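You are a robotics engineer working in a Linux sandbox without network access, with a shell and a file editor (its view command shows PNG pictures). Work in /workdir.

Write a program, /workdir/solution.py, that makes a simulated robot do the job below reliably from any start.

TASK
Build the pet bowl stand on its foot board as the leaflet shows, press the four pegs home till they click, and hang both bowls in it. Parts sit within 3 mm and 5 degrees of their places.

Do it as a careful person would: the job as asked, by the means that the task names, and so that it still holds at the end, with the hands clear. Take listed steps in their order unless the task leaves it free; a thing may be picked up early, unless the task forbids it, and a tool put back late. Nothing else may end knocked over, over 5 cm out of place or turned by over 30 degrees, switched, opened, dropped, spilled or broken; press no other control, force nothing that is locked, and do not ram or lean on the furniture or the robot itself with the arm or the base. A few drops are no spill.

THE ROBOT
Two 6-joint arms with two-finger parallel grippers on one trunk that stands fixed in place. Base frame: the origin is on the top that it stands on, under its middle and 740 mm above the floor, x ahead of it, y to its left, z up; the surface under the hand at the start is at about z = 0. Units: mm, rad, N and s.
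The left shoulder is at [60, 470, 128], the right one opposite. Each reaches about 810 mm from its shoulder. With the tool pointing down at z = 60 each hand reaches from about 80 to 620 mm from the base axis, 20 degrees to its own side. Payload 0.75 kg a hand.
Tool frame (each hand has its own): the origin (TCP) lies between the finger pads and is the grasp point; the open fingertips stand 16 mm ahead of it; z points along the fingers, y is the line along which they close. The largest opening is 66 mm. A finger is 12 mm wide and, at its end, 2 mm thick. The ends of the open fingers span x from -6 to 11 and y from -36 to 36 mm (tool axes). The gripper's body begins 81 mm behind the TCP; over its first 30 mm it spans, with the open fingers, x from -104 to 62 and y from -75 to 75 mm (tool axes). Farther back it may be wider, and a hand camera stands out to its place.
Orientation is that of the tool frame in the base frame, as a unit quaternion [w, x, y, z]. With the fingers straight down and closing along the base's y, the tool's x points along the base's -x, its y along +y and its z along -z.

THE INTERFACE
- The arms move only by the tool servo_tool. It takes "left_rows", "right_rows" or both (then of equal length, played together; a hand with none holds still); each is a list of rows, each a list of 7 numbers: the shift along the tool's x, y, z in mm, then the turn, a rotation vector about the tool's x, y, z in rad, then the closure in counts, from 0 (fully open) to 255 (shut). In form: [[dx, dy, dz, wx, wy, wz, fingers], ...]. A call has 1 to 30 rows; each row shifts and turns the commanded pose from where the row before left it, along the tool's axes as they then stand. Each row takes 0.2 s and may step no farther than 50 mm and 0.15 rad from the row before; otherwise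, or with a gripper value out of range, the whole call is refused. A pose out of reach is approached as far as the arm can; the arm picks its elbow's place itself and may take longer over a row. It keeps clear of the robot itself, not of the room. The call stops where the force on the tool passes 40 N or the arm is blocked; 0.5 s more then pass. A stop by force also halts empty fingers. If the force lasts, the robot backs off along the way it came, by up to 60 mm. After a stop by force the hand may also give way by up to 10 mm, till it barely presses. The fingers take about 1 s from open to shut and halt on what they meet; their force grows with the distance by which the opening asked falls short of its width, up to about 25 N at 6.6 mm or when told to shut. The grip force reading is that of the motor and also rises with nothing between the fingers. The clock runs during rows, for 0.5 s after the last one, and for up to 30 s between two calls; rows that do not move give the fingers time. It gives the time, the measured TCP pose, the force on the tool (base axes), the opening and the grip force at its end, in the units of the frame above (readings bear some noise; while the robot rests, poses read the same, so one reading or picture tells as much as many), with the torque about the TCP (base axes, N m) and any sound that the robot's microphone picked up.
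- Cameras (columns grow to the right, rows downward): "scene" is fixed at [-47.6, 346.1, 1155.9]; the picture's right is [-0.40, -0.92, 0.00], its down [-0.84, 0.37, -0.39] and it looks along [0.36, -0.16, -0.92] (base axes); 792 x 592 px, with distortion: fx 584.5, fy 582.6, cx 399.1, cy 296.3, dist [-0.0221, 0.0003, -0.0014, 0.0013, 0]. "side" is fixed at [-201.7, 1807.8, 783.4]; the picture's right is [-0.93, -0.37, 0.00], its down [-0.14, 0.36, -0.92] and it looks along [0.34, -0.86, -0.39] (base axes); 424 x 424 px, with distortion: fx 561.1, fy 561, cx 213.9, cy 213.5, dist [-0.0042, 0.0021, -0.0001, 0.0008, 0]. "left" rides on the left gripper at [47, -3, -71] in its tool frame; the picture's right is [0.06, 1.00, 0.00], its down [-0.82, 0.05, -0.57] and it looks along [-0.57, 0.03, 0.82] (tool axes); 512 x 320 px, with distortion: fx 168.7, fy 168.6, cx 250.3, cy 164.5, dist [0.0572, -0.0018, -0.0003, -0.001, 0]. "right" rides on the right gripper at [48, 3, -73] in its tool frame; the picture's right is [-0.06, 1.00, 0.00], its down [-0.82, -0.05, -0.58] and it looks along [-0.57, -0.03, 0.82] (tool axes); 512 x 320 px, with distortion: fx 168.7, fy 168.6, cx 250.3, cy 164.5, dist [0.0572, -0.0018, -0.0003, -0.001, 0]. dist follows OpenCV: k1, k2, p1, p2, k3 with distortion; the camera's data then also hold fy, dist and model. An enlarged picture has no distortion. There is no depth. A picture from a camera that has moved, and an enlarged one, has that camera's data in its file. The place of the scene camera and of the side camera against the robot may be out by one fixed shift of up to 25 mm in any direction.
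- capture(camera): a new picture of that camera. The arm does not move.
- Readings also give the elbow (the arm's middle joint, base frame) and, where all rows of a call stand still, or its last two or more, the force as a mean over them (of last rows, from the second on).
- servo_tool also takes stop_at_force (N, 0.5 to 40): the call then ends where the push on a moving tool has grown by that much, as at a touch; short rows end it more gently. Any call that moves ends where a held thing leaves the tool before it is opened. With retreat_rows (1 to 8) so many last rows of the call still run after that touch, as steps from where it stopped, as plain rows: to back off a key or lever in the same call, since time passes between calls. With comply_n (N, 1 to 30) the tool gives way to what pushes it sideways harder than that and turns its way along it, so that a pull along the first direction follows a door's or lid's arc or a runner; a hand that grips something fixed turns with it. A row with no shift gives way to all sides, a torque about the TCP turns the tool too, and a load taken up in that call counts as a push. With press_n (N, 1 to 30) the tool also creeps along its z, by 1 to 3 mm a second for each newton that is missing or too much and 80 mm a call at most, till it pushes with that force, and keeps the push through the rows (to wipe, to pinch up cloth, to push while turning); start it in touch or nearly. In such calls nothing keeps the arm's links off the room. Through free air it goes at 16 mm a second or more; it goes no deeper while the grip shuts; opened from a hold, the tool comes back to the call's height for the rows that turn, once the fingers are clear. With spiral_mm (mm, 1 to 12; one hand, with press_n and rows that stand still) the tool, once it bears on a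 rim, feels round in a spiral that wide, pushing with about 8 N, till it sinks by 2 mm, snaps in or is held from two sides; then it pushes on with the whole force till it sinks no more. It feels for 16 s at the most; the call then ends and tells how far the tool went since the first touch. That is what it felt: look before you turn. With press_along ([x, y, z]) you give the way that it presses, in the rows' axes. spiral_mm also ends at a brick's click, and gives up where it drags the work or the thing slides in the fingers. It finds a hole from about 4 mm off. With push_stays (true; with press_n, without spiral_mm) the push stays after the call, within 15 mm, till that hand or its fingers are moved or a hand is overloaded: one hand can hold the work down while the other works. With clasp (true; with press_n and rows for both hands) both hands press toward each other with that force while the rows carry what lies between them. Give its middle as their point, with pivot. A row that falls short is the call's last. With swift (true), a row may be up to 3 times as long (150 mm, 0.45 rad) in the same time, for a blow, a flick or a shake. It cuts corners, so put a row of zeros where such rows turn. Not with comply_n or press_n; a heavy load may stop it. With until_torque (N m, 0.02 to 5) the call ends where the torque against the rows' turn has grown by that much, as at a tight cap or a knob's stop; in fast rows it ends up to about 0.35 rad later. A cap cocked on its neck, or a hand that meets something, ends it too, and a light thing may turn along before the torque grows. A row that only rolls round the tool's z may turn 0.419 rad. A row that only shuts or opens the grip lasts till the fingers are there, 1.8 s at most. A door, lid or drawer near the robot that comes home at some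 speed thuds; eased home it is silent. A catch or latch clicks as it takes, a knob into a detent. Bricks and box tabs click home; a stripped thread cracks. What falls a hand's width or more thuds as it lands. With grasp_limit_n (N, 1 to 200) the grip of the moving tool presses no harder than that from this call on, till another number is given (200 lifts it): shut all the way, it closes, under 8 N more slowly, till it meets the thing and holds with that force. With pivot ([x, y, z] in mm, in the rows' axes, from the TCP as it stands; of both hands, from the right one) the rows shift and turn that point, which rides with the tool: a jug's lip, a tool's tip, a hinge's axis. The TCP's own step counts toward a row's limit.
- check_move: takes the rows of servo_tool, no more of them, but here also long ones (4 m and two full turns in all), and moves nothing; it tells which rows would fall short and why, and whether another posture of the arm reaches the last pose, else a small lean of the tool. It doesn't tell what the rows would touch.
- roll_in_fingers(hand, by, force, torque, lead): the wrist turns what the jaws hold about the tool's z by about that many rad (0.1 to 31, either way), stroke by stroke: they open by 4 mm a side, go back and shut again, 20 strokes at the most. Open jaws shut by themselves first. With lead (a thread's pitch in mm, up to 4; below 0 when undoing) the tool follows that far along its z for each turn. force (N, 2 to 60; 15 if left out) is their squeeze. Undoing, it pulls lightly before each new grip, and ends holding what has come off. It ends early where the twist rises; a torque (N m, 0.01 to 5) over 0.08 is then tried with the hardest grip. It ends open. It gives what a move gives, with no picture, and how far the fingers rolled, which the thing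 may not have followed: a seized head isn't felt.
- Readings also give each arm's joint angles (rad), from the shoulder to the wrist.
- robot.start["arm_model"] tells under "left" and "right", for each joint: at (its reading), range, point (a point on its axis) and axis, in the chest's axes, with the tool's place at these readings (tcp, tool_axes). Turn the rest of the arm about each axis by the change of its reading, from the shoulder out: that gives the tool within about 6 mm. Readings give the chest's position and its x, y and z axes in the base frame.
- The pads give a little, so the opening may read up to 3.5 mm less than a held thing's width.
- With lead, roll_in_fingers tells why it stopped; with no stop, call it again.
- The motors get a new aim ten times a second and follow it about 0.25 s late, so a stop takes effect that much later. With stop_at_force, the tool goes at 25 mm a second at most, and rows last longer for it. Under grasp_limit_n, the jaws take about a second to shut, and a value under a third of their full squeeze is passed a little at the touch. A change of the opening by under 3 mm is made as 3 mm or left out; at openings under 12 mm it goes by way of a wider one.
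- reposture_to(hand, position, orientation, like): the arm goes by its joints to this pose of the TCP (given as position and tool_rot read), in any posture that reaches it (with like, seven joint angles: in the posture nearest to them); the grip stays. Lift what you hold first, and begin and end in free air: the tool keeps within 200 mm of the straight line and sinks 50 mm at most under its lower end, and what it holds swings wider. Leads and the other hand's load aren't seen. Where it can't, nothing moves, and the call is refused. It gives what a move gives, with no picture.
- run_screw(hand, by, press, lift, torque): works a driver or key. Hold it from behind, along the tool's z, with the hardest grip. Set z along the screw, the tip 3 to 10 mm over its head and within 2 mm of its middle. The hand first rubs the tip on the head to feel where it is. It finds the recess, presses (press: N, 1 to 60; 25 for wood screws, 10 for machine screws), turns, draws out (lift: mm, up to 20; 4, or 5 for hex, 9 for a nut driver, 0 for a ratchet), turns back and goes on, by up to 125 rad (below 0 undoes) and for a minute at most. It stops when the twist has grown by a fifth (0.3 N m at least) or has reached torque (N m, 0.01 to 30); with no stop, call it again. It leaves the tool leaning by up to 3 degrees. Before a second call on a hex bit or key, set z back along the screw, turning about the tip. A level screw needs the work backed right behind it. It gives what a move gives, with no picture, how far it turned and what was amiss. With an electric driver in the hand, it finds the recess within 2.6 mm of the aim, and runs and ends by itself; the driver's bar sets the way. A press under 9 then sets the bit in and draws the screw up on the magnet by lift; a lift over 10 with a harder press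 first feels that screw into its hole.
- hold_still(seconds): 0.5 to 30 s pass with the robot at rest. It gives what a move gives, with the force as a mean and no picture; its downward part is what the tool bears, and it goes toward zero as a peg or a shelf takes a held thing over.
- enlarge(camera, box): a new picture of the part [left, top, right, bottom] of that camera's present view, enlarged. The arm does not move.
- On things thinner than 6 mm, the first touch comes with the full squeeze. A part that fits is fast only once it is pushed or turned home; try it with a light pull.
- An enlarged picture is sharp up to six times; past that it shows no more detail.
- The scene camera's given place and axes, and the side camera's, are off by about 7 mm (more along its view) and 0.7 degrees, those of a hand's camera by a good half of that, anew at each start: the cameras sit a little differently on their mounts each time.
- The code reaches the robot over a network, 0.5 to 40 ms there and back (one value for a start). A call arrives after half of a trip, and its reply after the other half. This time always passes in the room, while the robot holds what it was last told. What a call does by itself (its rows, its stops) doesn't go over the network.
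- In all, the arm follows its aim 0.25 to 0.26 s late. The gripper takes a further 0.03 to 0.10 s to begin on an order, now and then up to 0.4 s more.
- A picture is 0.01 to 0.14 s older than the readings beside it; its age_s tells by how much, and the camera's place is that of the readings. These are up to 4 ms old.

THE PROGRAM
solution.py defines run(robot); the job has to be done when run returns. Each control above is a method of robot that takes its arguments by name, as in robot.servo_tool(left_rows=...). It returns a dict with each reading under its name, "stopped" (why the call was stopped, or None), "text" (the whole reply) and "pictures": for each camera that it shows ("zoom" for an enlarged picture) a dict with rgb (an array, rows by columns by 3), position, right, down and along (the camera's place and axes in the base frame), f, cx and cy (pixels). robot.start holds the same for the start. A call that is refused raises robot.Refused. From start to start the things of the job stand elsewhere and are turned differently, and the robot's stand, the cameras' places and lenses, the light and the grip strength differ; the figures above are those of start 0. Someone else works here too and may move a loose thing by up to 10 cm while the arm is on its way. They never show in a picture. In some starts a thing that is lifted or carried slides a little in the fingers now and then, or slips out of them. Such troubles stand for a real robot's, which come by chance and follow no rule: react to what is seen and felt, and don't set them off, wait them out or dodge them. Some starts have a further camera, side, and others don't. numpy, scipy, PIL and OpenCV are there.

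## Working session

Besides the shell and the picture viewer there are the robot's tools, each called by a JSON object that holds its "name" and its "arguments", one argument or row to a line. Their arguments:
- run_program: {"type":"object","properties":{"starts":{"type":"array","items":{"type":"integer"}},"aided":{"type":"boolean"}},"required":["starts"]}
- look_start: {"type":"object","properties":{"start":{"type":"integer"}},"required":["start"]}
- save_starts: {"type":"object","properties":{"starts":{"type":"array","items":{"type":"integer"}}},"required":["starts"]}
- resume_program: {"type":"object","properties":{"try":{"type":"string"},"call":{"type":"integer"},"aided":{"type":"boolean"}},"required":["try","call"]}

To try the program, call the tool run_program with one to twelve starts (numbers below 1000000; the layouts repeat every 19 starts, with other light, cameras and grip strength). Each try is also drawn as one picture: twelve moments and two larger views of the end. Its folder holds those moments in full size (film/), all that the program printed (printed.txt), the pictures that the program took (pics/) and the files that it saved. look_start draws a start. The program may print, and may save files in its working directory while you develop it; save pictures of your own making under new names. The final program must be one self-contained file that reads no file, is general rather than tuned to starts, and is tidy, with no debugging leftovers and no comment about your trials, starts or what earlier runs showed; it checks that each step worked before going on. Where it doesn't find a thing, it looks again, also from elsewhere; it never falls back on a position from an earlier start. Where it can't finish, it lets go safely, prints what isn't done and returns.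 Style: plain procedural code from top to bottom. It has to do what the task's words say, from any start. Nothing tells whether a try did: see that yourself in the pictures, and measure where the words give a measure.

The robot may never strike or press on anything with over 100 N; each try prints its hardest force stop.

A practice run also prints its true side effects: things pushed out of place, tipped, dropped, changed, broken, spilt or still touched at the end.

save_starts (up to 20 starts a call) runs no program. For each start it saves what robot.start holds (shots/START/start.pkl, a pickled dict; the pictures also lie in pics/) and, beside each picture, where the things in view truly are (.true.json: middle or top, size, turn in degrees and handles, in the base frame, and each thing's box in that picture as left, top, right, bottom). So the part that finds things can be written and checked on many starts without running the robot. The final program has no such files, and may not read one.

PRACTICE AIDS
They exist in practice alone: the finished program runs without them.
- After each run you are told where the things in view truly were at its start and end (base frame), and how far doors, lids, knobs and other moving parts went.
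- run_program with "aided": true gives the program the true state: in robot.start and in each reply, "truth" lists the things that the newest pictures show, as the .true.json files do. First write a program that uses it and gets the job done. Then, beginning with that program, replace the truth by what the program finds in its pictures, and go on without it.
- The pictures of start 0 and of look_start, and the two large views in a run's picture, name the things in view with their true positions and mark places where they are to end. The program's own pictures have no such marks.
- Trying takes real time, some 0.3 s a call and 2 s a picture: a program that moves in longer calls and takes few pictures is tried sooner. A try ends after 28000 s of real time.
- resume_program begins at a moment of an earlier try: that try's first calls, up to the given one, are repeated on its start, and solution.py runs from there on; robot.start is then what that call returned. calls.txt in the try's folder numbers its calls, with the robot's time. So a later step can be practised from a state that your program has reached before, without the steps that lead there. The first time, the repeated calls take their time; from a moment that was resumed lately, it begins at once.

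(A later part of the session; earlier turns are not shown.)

View /workdir/tmp/ov0.png

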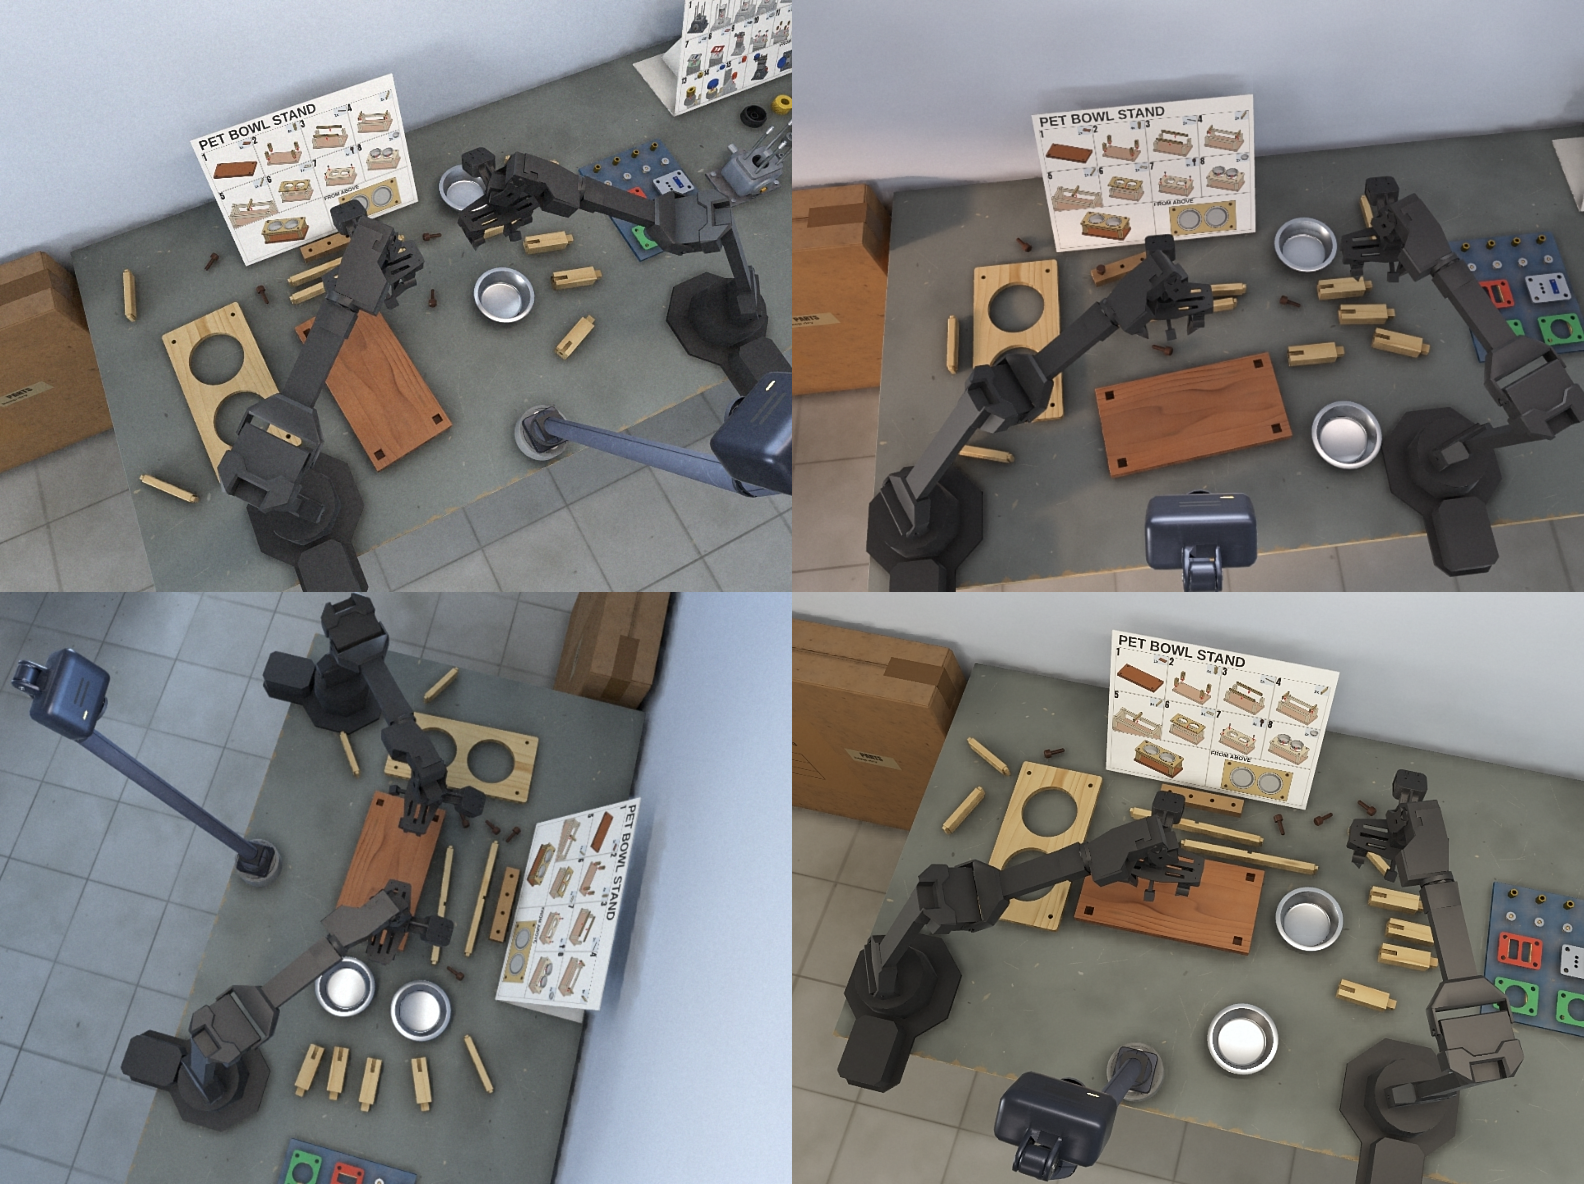

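View /workdir/tmp/ov4.png

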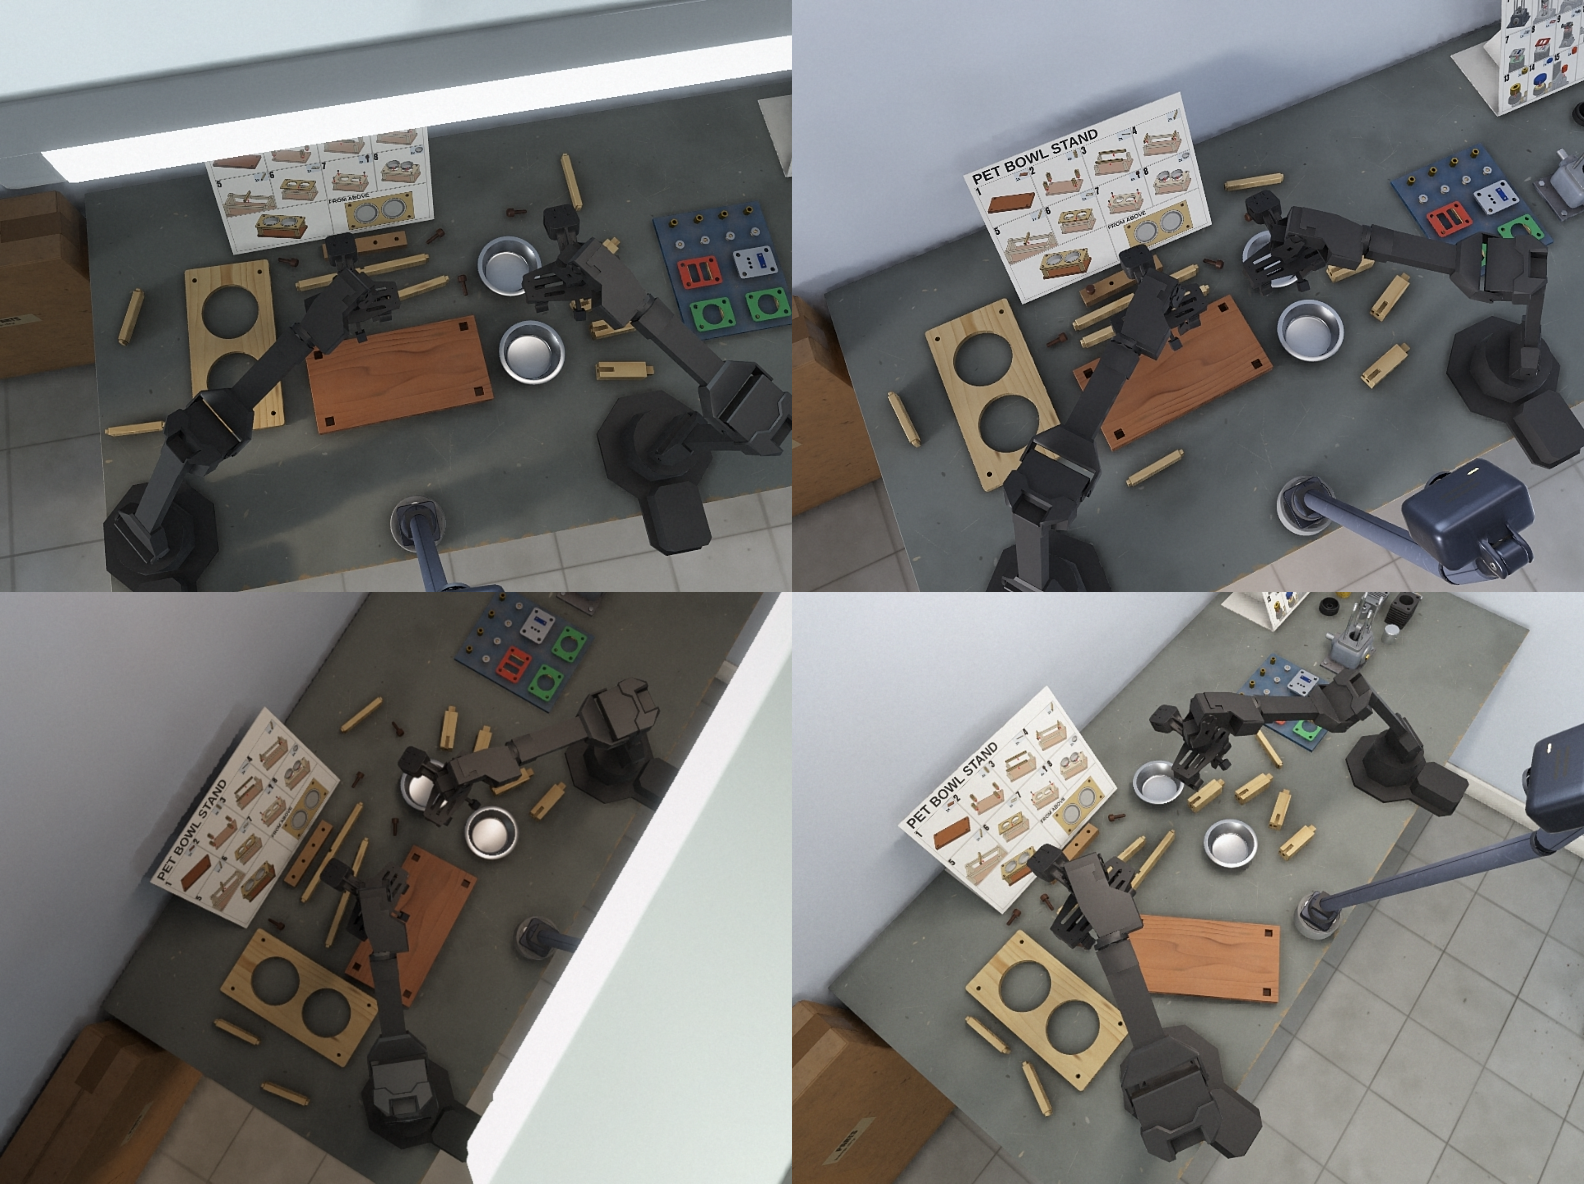

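View /workdir/tmp/ov8.png

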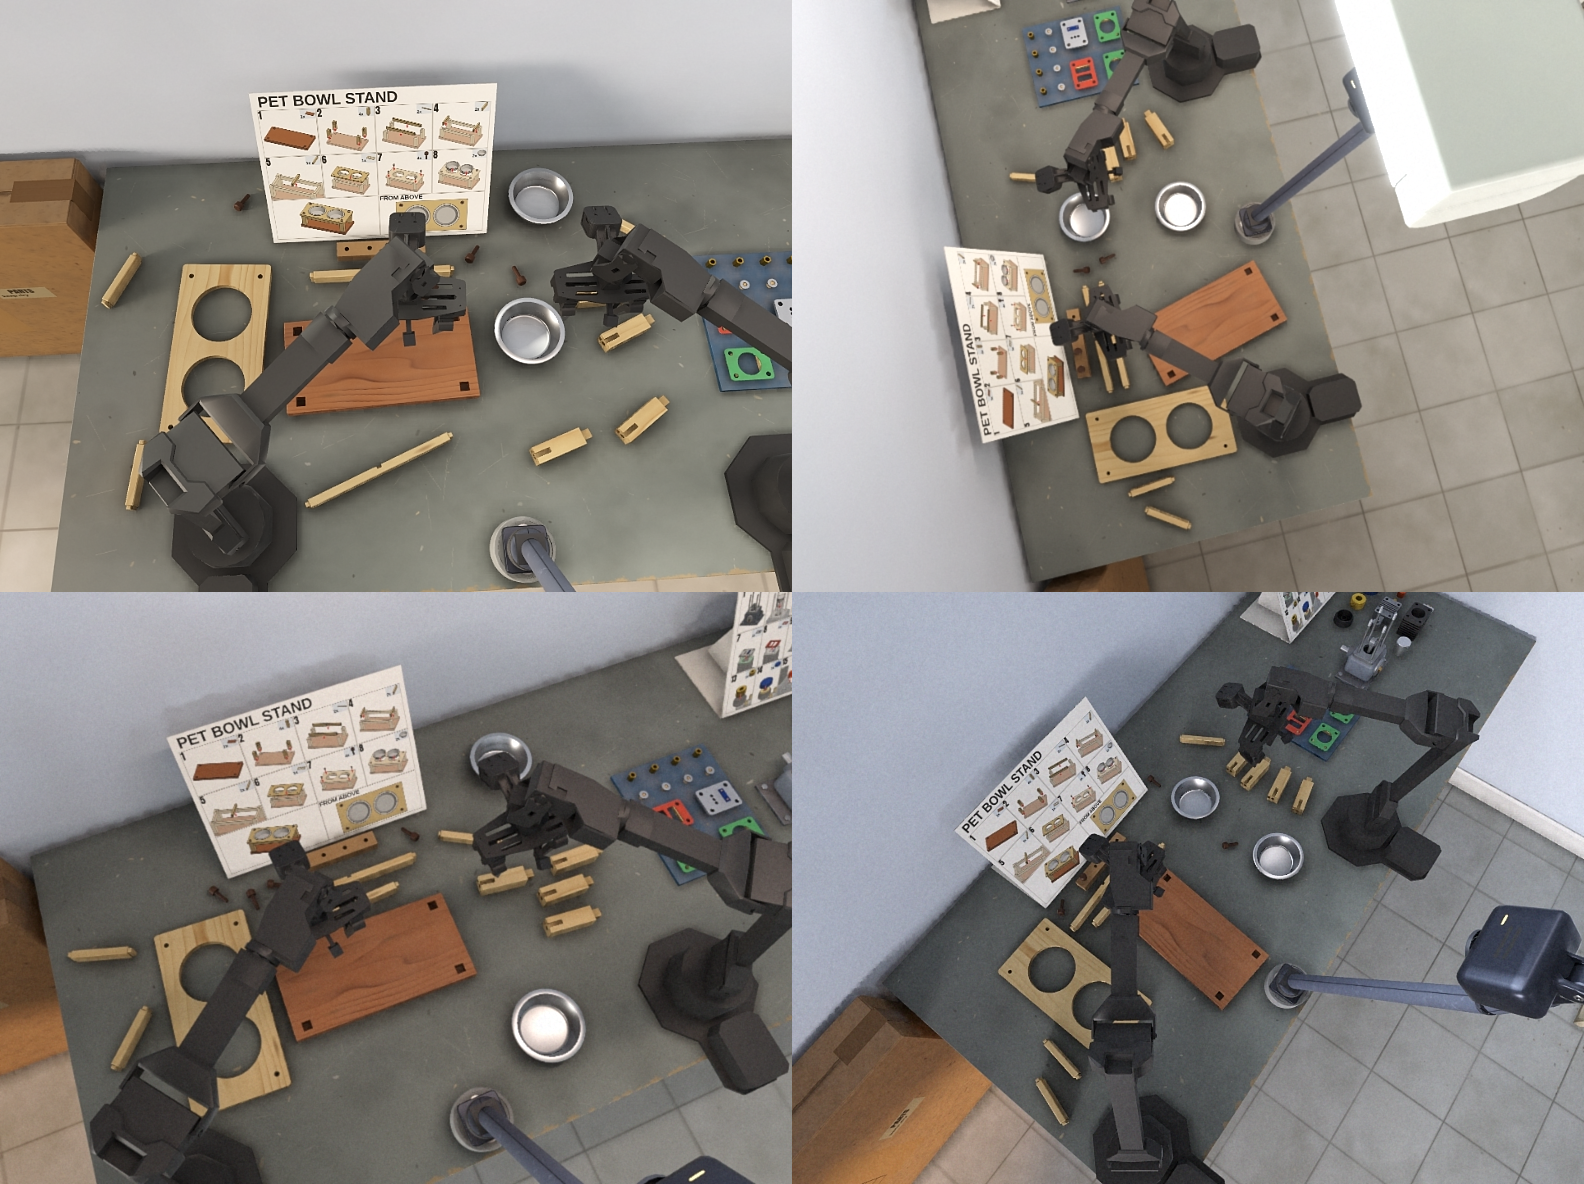

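View /workdir/tmp/ov12.png

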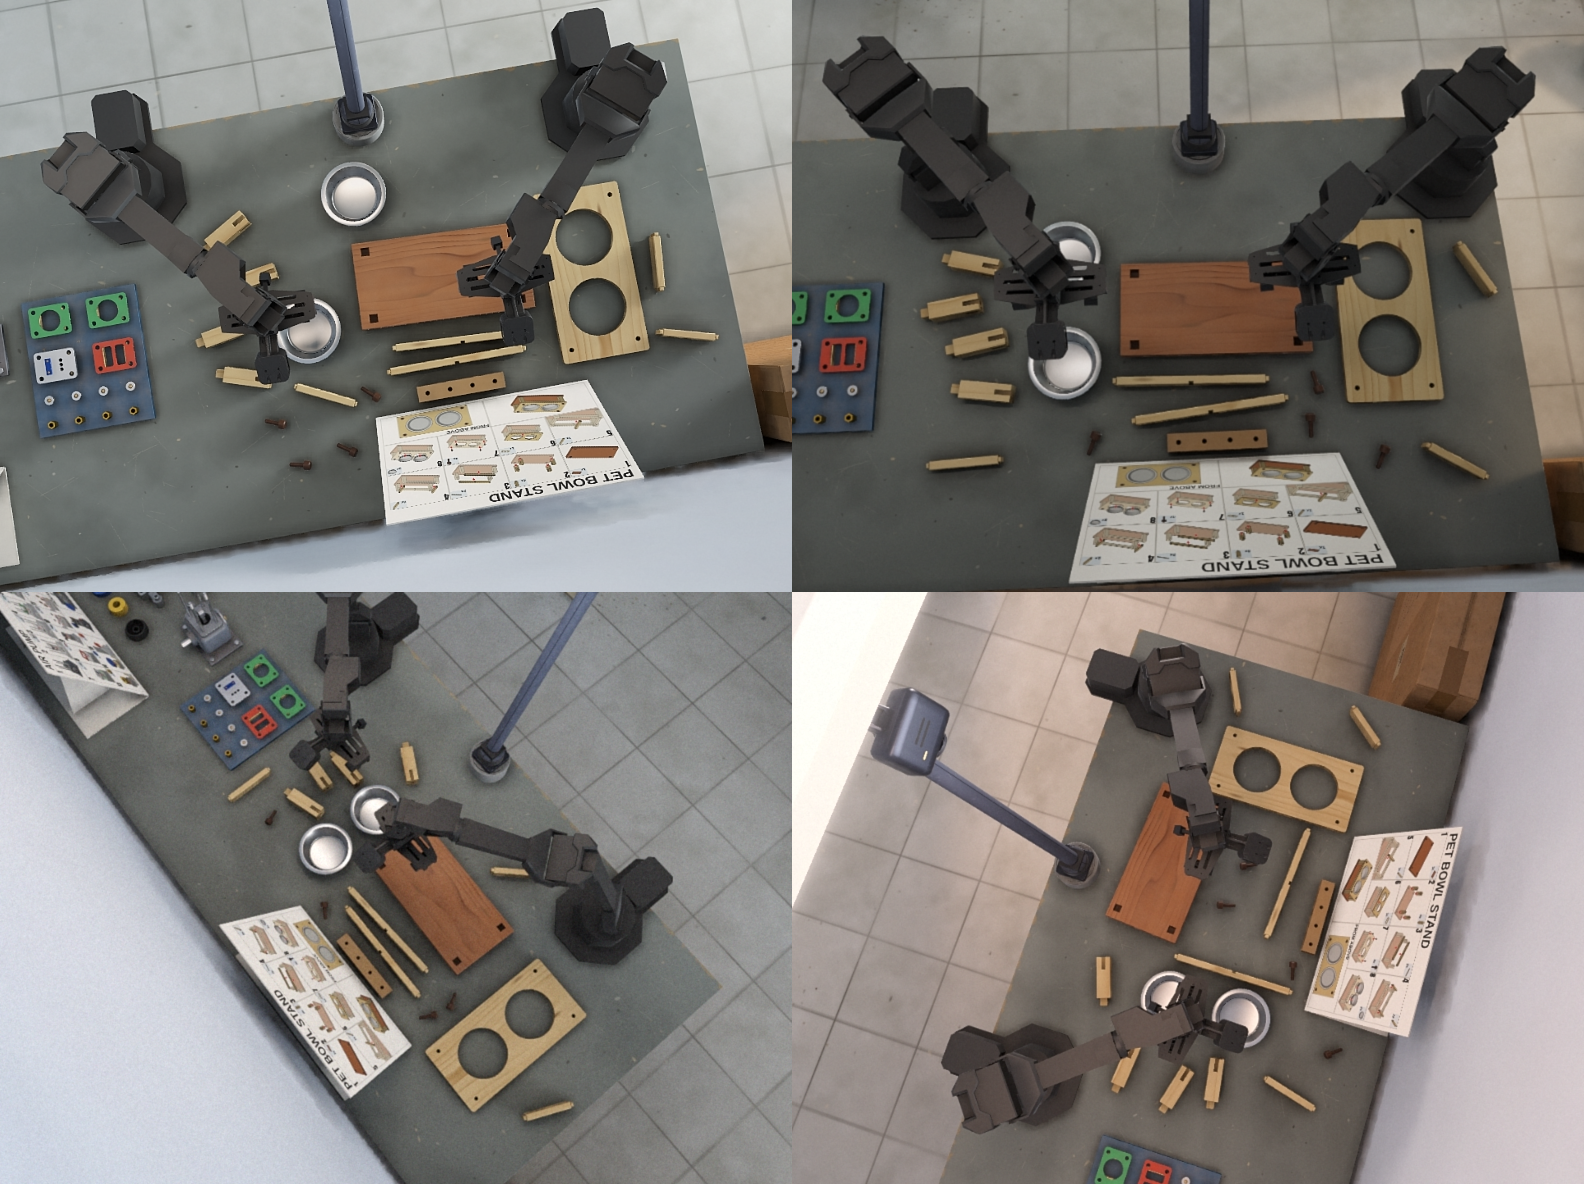

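View /workdir/tmp/ov16.png

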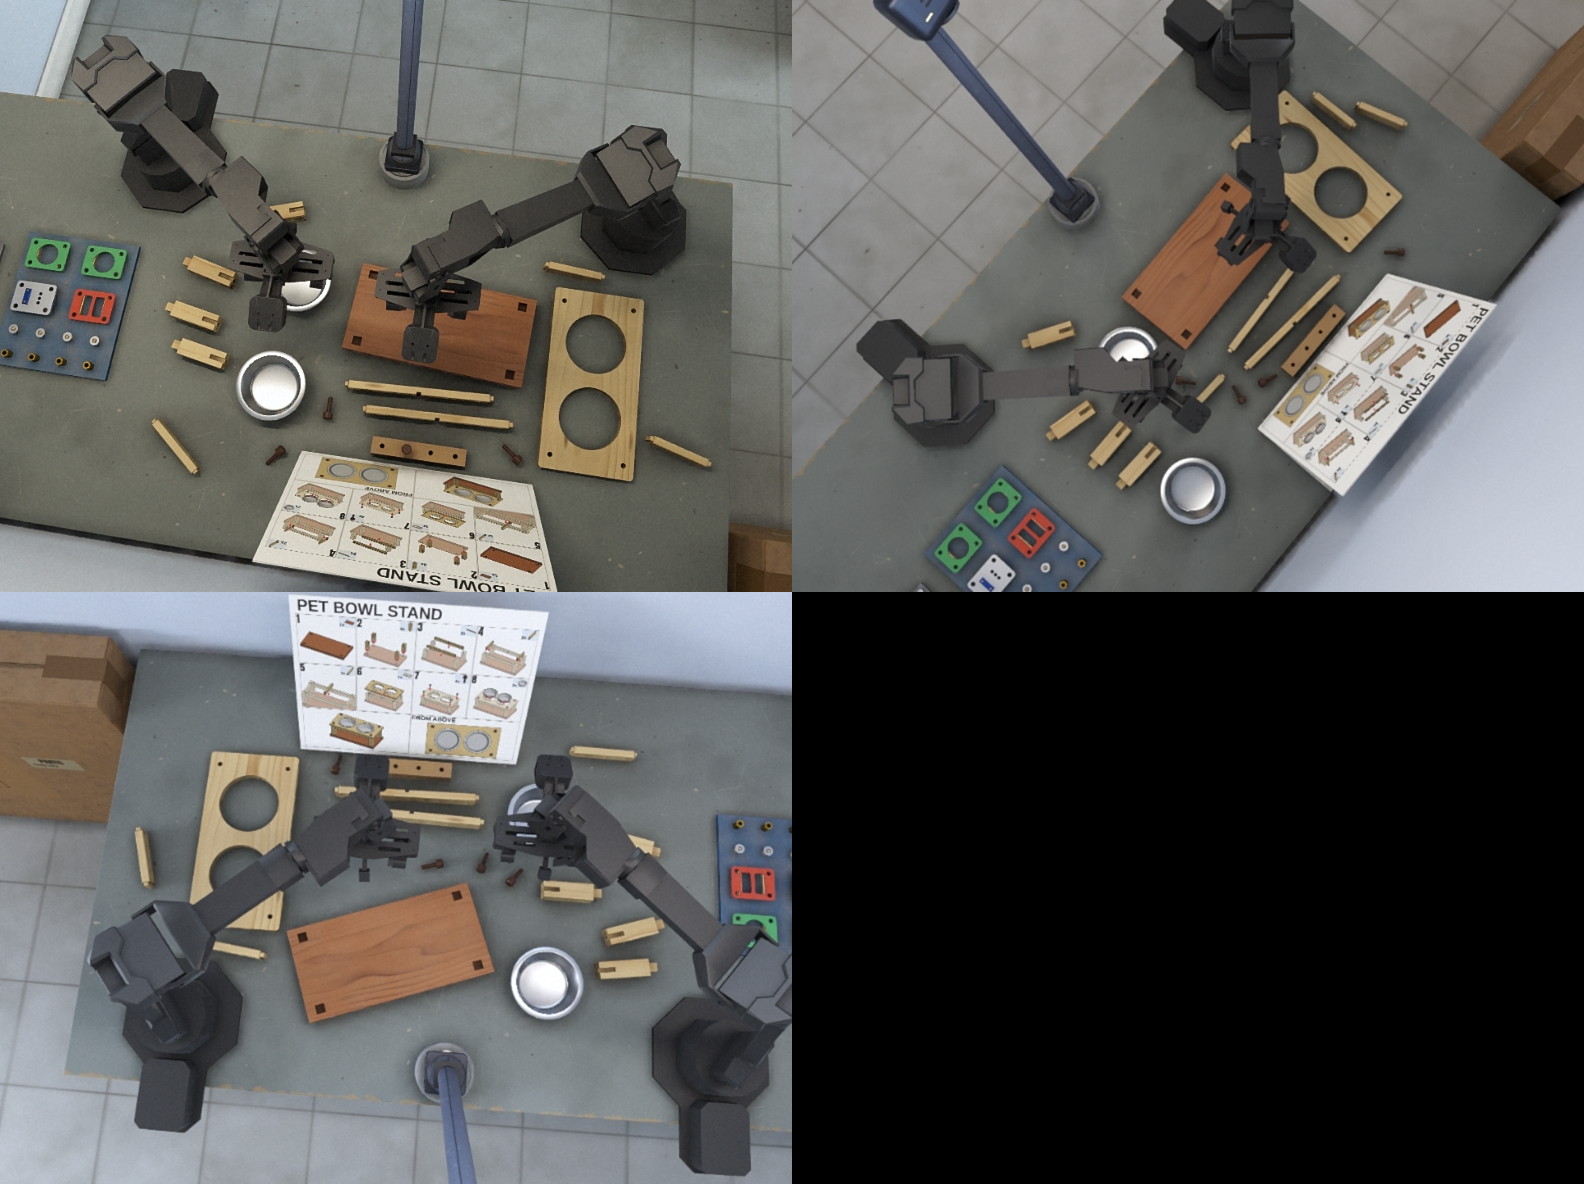

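```bash
cd /workdir; cat > solution.py <<'E'
import numpy as np, pickle
from PIL import Image
def run(robot):
    n=0
    boxes=[(245,80,375,178),(370,80,500,178),(250,150,380,248),(370,150,500,248),(300,425,460,515),(520,385,680,475),(90,240,160,320),(450,235,540,300),(490,290,570,370),(400,340,490,410),(170,255,280,345),(325,230,425,290)]
    for b in boxes:
        r=robot.enlarge(camera='scene',box=list(b))
        p=r['pictures']['zoom']
        print({k:(v if k!='rgb' else v.shape) for k,v in p.items()}, r['t'] if 't' in r else None)
        Image.fromarray(p['rgb']).save(f'z{n}.png'); n+=1
    print(r['text'])
    print(robot.start.keys())
    print(robot.start.get('truth'))
E
```

```text
(no output)
```

{"name": "run_program", "arguments": {
  "starts": [8],
  "aided": true
}}

```text
start 8: the program ran to its end; ended at 3 s after 12 calls; force stops 0; side effects: none; picture: runs/002_start8/film.png
truly, at the start (base frame, mm): foot board middle [335.0, 217.0, 12.0], turned -87.0 degrees; stand leg middle [165.0, -91.0, 15.0], turned -151.0 degrees; stand leg middle [204.0, -242.0, 15.0], turned -136.0 degrees; stand leg middle [365.0, -243.0, 15.0], turned -147.0 degrees; stand leg middle [437.0, -210.0, 15.0], turned -169.0 degrees; long rail middle [139.0, 224.0, 14.0], turned -67.0 degrees; end rail middle [151.0, 637.0, 14.0], turned -6.0 degrees; long rail middle [505.0, 205.0, 14.0], turned -90.0 degrees; end rail middle [518.0, 702.0, 14.0], turned -27.0 degrees; narrow cross rail middle [566.0, -306.0, 10.0], turned 55.0 degrees; two-hole stand top middle [371.0, 513.0, 7.0], turned -3.0 degrees; steel pet bowl middle [369.0, -56.0, 20.0], turned -173.0 degrees; steel pet bowl middle [648.0, -115.0, 20.0], turned -74.0 degrees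; dark peg middle [466.0, 116.0, 7.0], turned -2.0 degrees; dark peg middle [683.0, 479.0, 7.0], turned 18.0 degrees; dark peg middle [543.0, 26.0, 7.0], turned 15.0 degrees
truly, at the end (base frame, mm): foot board middle [335.0, 217.0, 12.0], turned -87.0 degrees; stand leg middle [165.0, -91.0, 15.0], turned -151.0 degrees; stand leg middle [204.0, -242.0, 15.0], turned -136.0 degrees; stand leg middle [365.0, -243.0, 15.0], turned -147.0 degrees; stand leg middle [437.0, -210.0, 15.0], turned -169.0 degrees; long rail middle [139.0, 224.0, 14.0], turned -67.0 degrees; end rail middle [151.0, 637.0, 14.0], turned -6.0 degrees; long rail middle [505.0, 205.0, 14.0], turned -90.0 degrees; end rail middle [518.0, 702.0, 14.0], turned -27.0 degrees; narrow cross rail middle [566.0, -306.0, 10.0], turned 55.0 degrees; two-hole stand top middle [371.0, 513.0, 7.0], turned -3.0 degrees; steel pet bowl middle [369.0, -56.0, 20.0], turned -173.0 degrees; steel pet bowl middle [648.0, -115.0, 20.0], turned -74.0 degrees; dark peg middle [466.0, 116.0, 7.0], turned -2.0 degrees; dark peg middle [683.0, 479.0, 7.0], turned 18.0 degrees; dark peg middle [543.0, 26.0, 7.0], turned 15.0 degrees
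ipper_width', 'left_grip_force', 'left_joint angles', 'left_elbow', 'right_position', 'right_tool_rot', 'right_contact_force', 'right_moment', 'right_gripper_width', 'right_grip_force', 'right_joint angles', 'right_elbow', 'chest position', 'chest axes', 'truth', 'pictures', 'arm_model'])
[{'name': 'foot board', 'centre': [335.0, 217.0, 12.0], 'size': [340.0, 170.0, 24.0], 'yaw': -87.0, 'tilt': 0, 'foot_top_z': [0.0, 24.0]}, {'name': 'stand leg', 'centre': [165.0, -91.0, 15.0], 'size': [30.0, 30.0, 107.0], 'yaw': -151.0, 'tilt': 90, 'foot_top_z': [0.0, 30.0]}, {'name': 'stand leg', 'centre': [204.0, -242.0, 15.0], 'size': [30.0, 30.0, 107.0], 'yaw': -136.0, 'tilt': 90, 'foot_top_z': [0.0, 30.0]}, {'name': 'stand leg', 'centre': [365.0, -243.0, 15.0], 'size': [30.0, 30.0, 107.0], 'yaw': -147.0, 'tilt': 90, 'foot_top_z': [0.0, 30.0]}, {'name': 'stand leg', 'centre': [437.0, -210.0, 15.0], 'size': [30.0, 30.0, 107.0], 'yaw': -169.0, 'tilt': 90, 'foot_top_z': [0.0, 30.0]}, {'name': 'long rail', 'centre': [139.0, 224.0, 14.0], 'size': [273.0, 14.0, 28.0], 'yaw': -67.0, 'tilt': 0, 'foot_top_z': [0.0, 28.0]}, {'name': 'end rail', 'centre': [151.0, 637.0, 14.0], 'size': [115.0, 14.0, 28.0], 'yaw': -6.0, 'tilt': 0, 'foot_top_z': [0.0, 28.0]}, {'name': 'long rail', 'centre': [505.0, 205.0, 14.0], 'size': [273.0, 14.0, 28.0], 'yaw': -90.0, 'tilt': 0, 'foot_top_z': [0.0, 28.0]}, {'name': 'end rail', 'centre': [518.0, 702.0, 14.0], 'size': [115.0, 14.0, 28.0], 'yaw': -27.0, 'tilt': 0, 'foot_top_z': [0.0, 28.0]}, {'name': 'narrow cross rail', 'centre': [566.0, -306.0, 10.0], 'size': [127.0, 14.0, 20.0], 'yaw': 55.0, 'tilt': 0, 'foot_top_z': [0.0, 20.0]}, {'name': 'two-hole stand top', 'centre': [371.0, 513.0, 7.0], 'size': [340.0, 170.0, 14.0], 'yaw': -3.0, 'tilt': 0, 'foot_top_z': [0.0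, 14.0]}, {'name': 'steel pet bowl', 'centre': [369.0, -56.0, 20.0], 'size': [127.0, 127.0, 41.0], 'yaw': -173.0, 'tilt': 0, 'foot_top_z': [0.0, 41.0]}, {'name': 'steel pet bowl', 'centre': [648.0, -115.0, 20.0], 'size': [127.0, 127.0, 41.0], 'yaw': -74.0, 'tilt': 0, 'foot_top_z': [0.0, 41.0]}, {'name': 'dark peg', 'centre': [466.0, 116.0, 7.0], 'size': [18.0, 18.0, 42.0], 'yaw': -2.0, 'tilt': 80, 'foot_top_z': [-7.0, 21.0]}, {'name': 'dark peg', 'centre': [683.0, 479.0, 7.0], 'size': [18.0, 18.0, 42.0], 'yaw': 18.0, 'tilt': 80, 'foot_top_z': [-7.0, 21.0]}, {'name': 'dark peg', 'centre': [543.0, 26.0, 7.0], 'size': [18.0, 18.0, 42.0], 'yaw': 15.0, 'tilt': 80, 'foot_top_z': [-7.0, 21.0]}]
```

```bash
cd /workdir; ls -R runs/002_start8 | head -60; head -3 runs/002_start8/printed.txt; cat runs/002_start8/calls.txt | head -4; python3 -c "
from PIL import Image
import glob
fs=[glob.glob(f'runs/002_start8/**/z{i}.png',recursive=True)[0] for i in range(12)]
ims=[Image.open(f) for f in fs]
print([i.size for i in ims])
w,h=ims[0].size
M=Image.new('RGB',(2*w,2*h))
for j in range(4): M.paste(ims[j],((j%2)*w,(j//2)*h))
M.save('tmp/a.png')
M=Image.new('RGB',(1600,1600))
for j in range(4,12):
    im=ims[j].copy(); im.thumbnail((533,533)) if j>5 else im.thumbnail((800,533))
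    M.paste(im,((j-4)*800,0) if j<6 else (((j-6)%3)*533,533+((j-6)//3)*533))
M.save('tmp/b.png')
"
```

```text
runs/002_start8:
calls.txt
film
film.png
pics
printed.txt
solution.py
z0.png
z1.png
z10.png
z11.png
z2.png
z3.png
z4.png
z5.png
z6.png
z7.png
z8.png
z9.png

runs/002_start8/film:
00_0s.png
01_0s.png
02_0s.png
03_0s.png
04_0s.png
05_0s.png
06_3s.png
07_3s.png
08_3s.png
09_3s.png
10_3s.png
11_3s.png

runs/002_start8/pics:
000_left.json
000_left.png
000_right.json
000_right.png
000_scene.json
000_scene.png
000_side.json
000_side.png
001_zoom.json
001_zoom.png
002_zoom.json
002_zoom.png
003_zoom.json
003_zoom.png
004_zoom.json
004_zoom.png
005_zoom.json
005_zoom.png
006_zoom.json
006_zoom.png
007_zoom.json
007_zoom.png
008_zoom.json
008_zoom.png
009_zoom.json
{'position': array([ -16.7,  193.8, 1122.1]), 'right': array([-0.065 , -0.9979,  0.    ]), 'down': array([-0.9264,  0.0604, -0.3718]), 'along': array([ 0.371 , -0.0242, -0.9283]), 'f': 3827.4, 'cx': 927.7, 'cy': 1293.1, 'age_s': 0.047, 'rgb': (588, 792, 3)} None
{'position': array([ -16.7,  193.8, 1122.1]), 'right': array([-0.065 , -0.9979,  0.    ]), 'down': array([-0.9264,  0.0604, -0.3718]), 'along': array([ 0.371 , -0.0242, -0.9283]), 'f': 3837.0, 'cx': 182.3, 'cy': 1294.4, 'age_s': 0.033, 'rgb': (588, 792, 3)} None
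{'position': array([ -16.7,  193.8, 1122.1]), 'right': array([-0.065 , -0.9979,  0.    ]), 'down': array([-0.9264,  0.0604, -0.3718]), 'along': array([ 0.371 , -0.0242, -0.9283]), 'f': 3840.2, 'cx': 898.7, 'cy': 876.4, 'age_s': 0.042, 'rgb': (588, 792, 3)} None
1 0.0 s enlarge
2 0.3 s enlarge
3 0.5 s enlarge
4 0.7 s enlarge
[(792, 588), (792, 588), (792, 588), (792, 588), (792, 588), (792, 588), (792, 588), (792, 588), (792, 588), (792, 588), (792, 588), (792, 588)]
```

View /workdir/tmp/a.png

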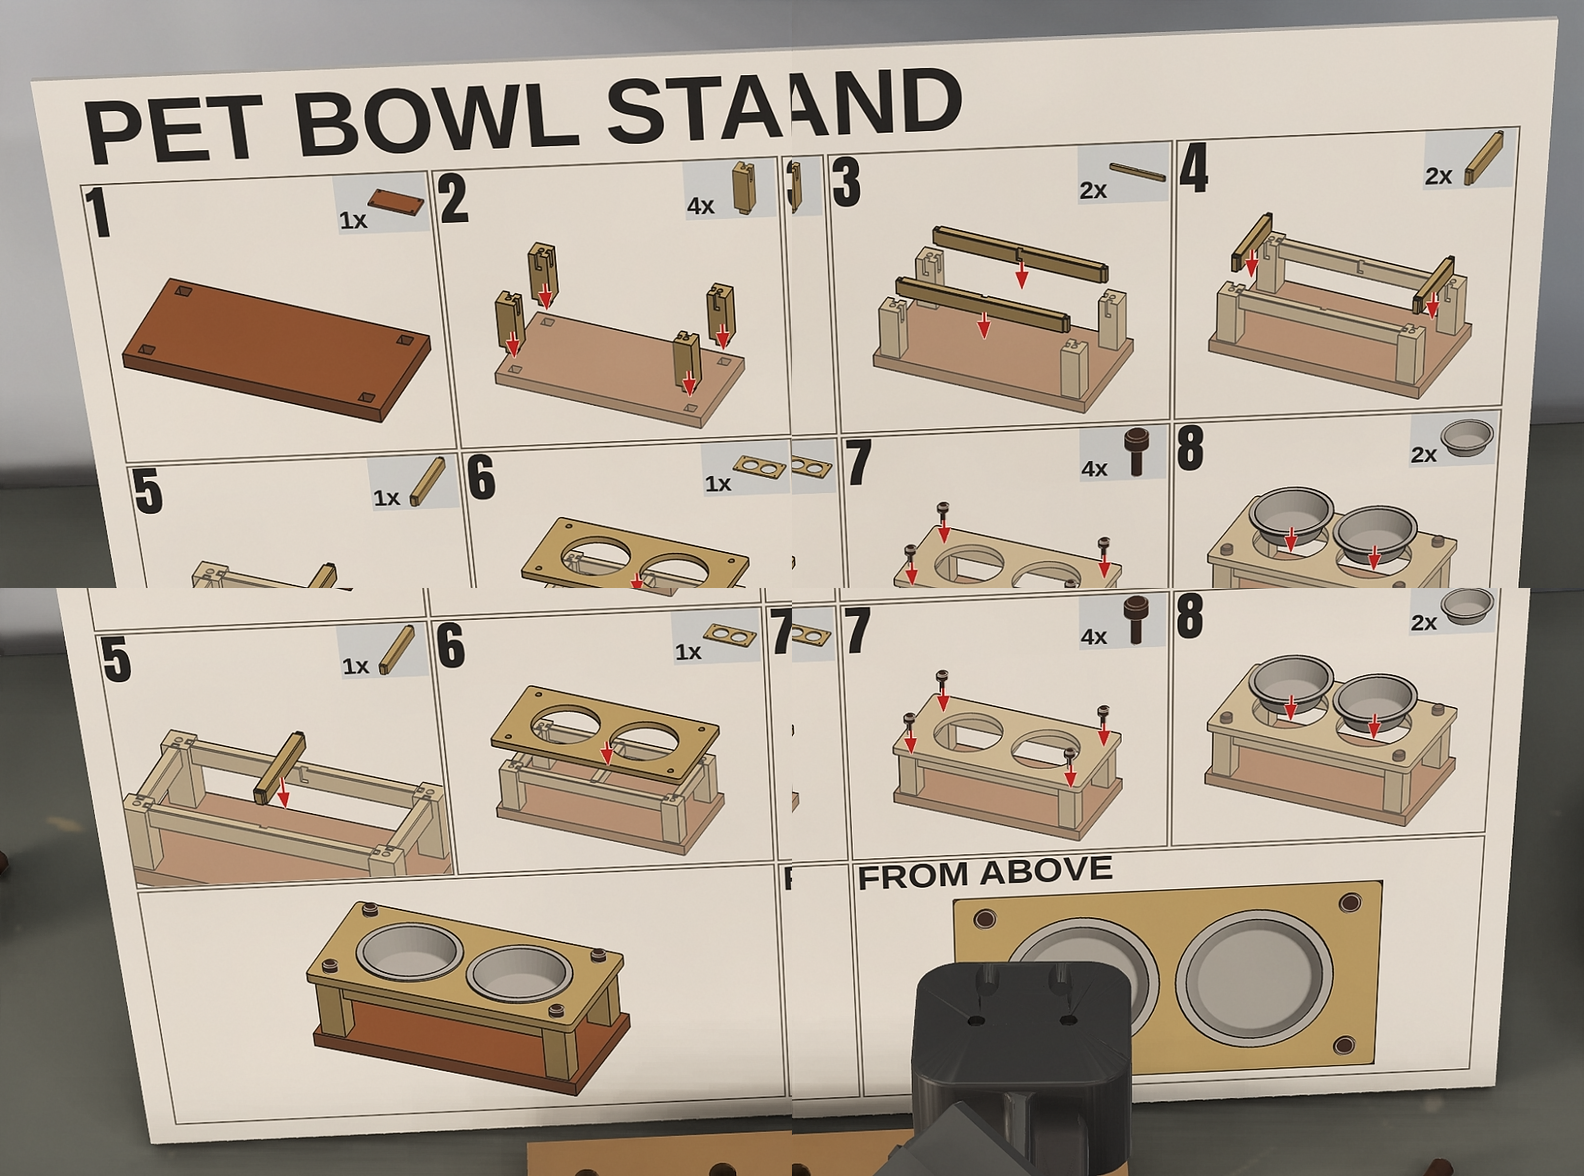

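View /workdir/tmp/b.png

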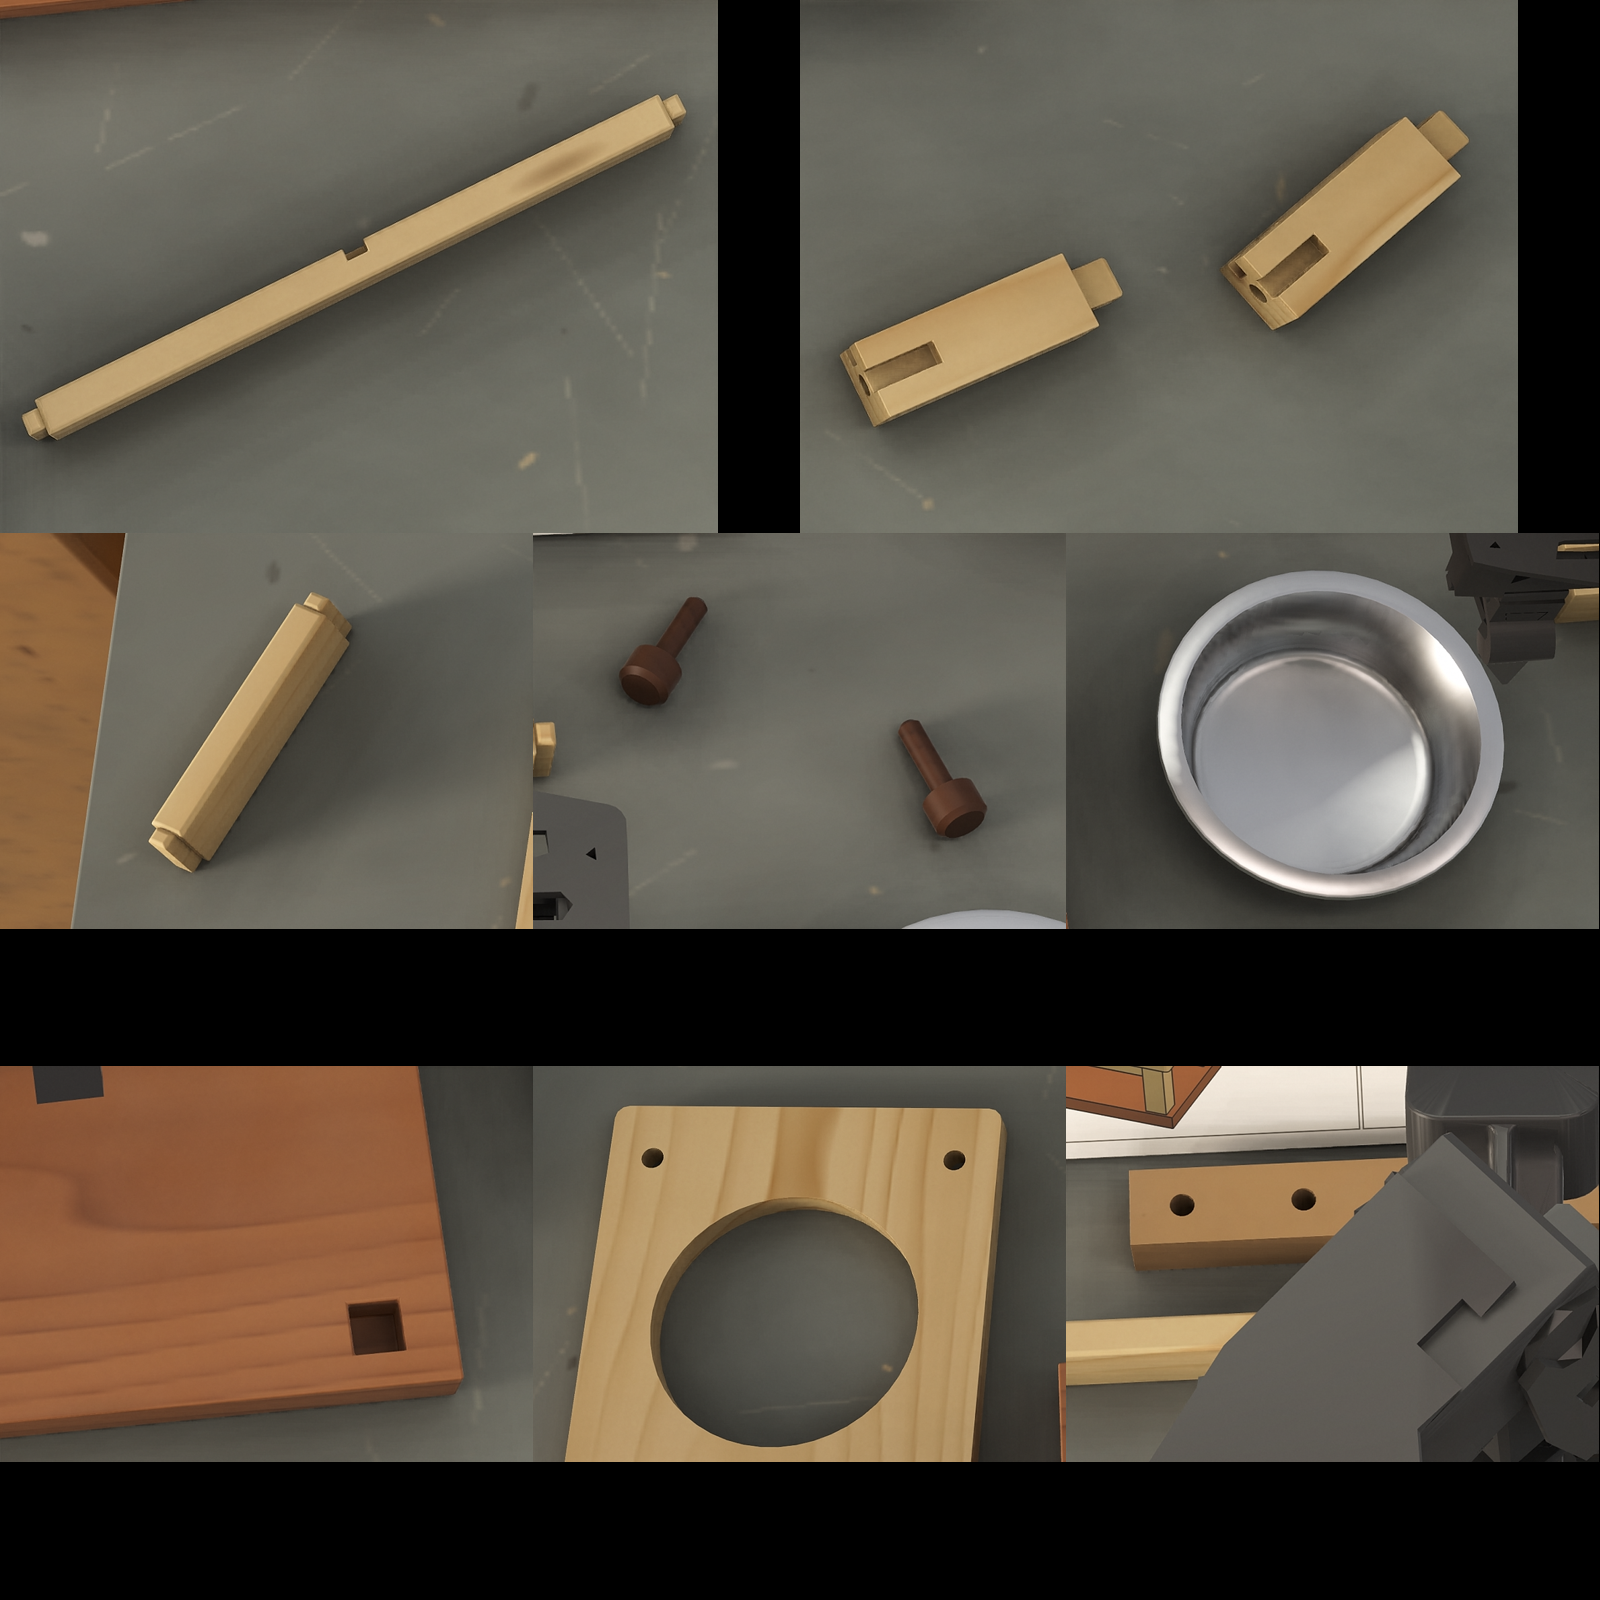

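```bash
cd /workdir
cat > solution.py <<'E'
import numpy as np, pickle, time, os
from scipy.spatial.transform import Rotation as Ro
def show(tag,r,h='right'):
    q=r[h+'_tool_rot']; R=Ro.from_quat([q[1],q[2],q[3],q[0]])
    d=(R*Ro.from_quat([0,1,0,0]).inv()).as_rotvec()
    print(tag,r['t'],r[h+'_position'],np.round(np.degrees(d),2),r[h+'_contact_force'],r[h+'_joint angles'],r['stopped'],list(r['pictures']),'%.2f'%(time.time()-T[0])); T[0]=time.time()
T=[time.time()]
def run(robot):
    print(os.getcwd(), os.cpu_count(), type(robot), [a for a in dir(robot) if a[0]!='_'])
    show('s',robot.start)
    Z=[0,0,0,0,0,0,0]
    r=robot.servo_tool(right_rows=[Z]); show('zero',r); print(r['text'])
    r=robot.servo_tool(right_rows=[Z]); show('zero',r)
    r=robot.servo_tool(right_rows=[[0,0,25,0,0,0,0]]*4); show('down100',r)
    r=robot.servo_tool(right_rows=[Z]*5); show('zero',r)
    r=robot.hold_still(seconds=2); show('hold',r)
    for i in range(6):
        r=robot.servo_tool(right_rows=[[0,1,0,0,0,0,0]]); show('y+1',r)
    for i in range(8):
        r=robot.servo_tool(right_rows=[[0,-1,0,0,0,0,0]]); show('y-1',r)
    for i in range(6):
        r=robot.servo_tool(right_rows=[[0,0,-2,0,0,0,0]]); show('up2',r)
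    for i in range(6):
        r=robot.servo_tool(right_rows=[[0,0,2,0,0,0,0]]); show('dn2',r)
    r=robot.servo_tool(right_rows=[[-25,0,0,0,0,0,0]]*6); show('x+150',r)
    r=robot.servo_tool(right_rows=[[25,0,0,0,0,0,0]]*6); show('x-150',r)
    r=robot.servo_tool(right_rows=[[0,0,0,0,0,0.1,0]]*6); show('roll',r)
    r=robot.servo_tool(right_rows=[[0,0,0,0,0,-0.1,0]]*6); show('roll',r)
    r=robot.check_move(right_rows=[[0,0,0,0,1.5,0,0],[0,0,600,0,0,0,0]]); print(r)
    r=robot.capture(camera='right'); print(r['text'], list(r))
E
```

```text
(no output)
```

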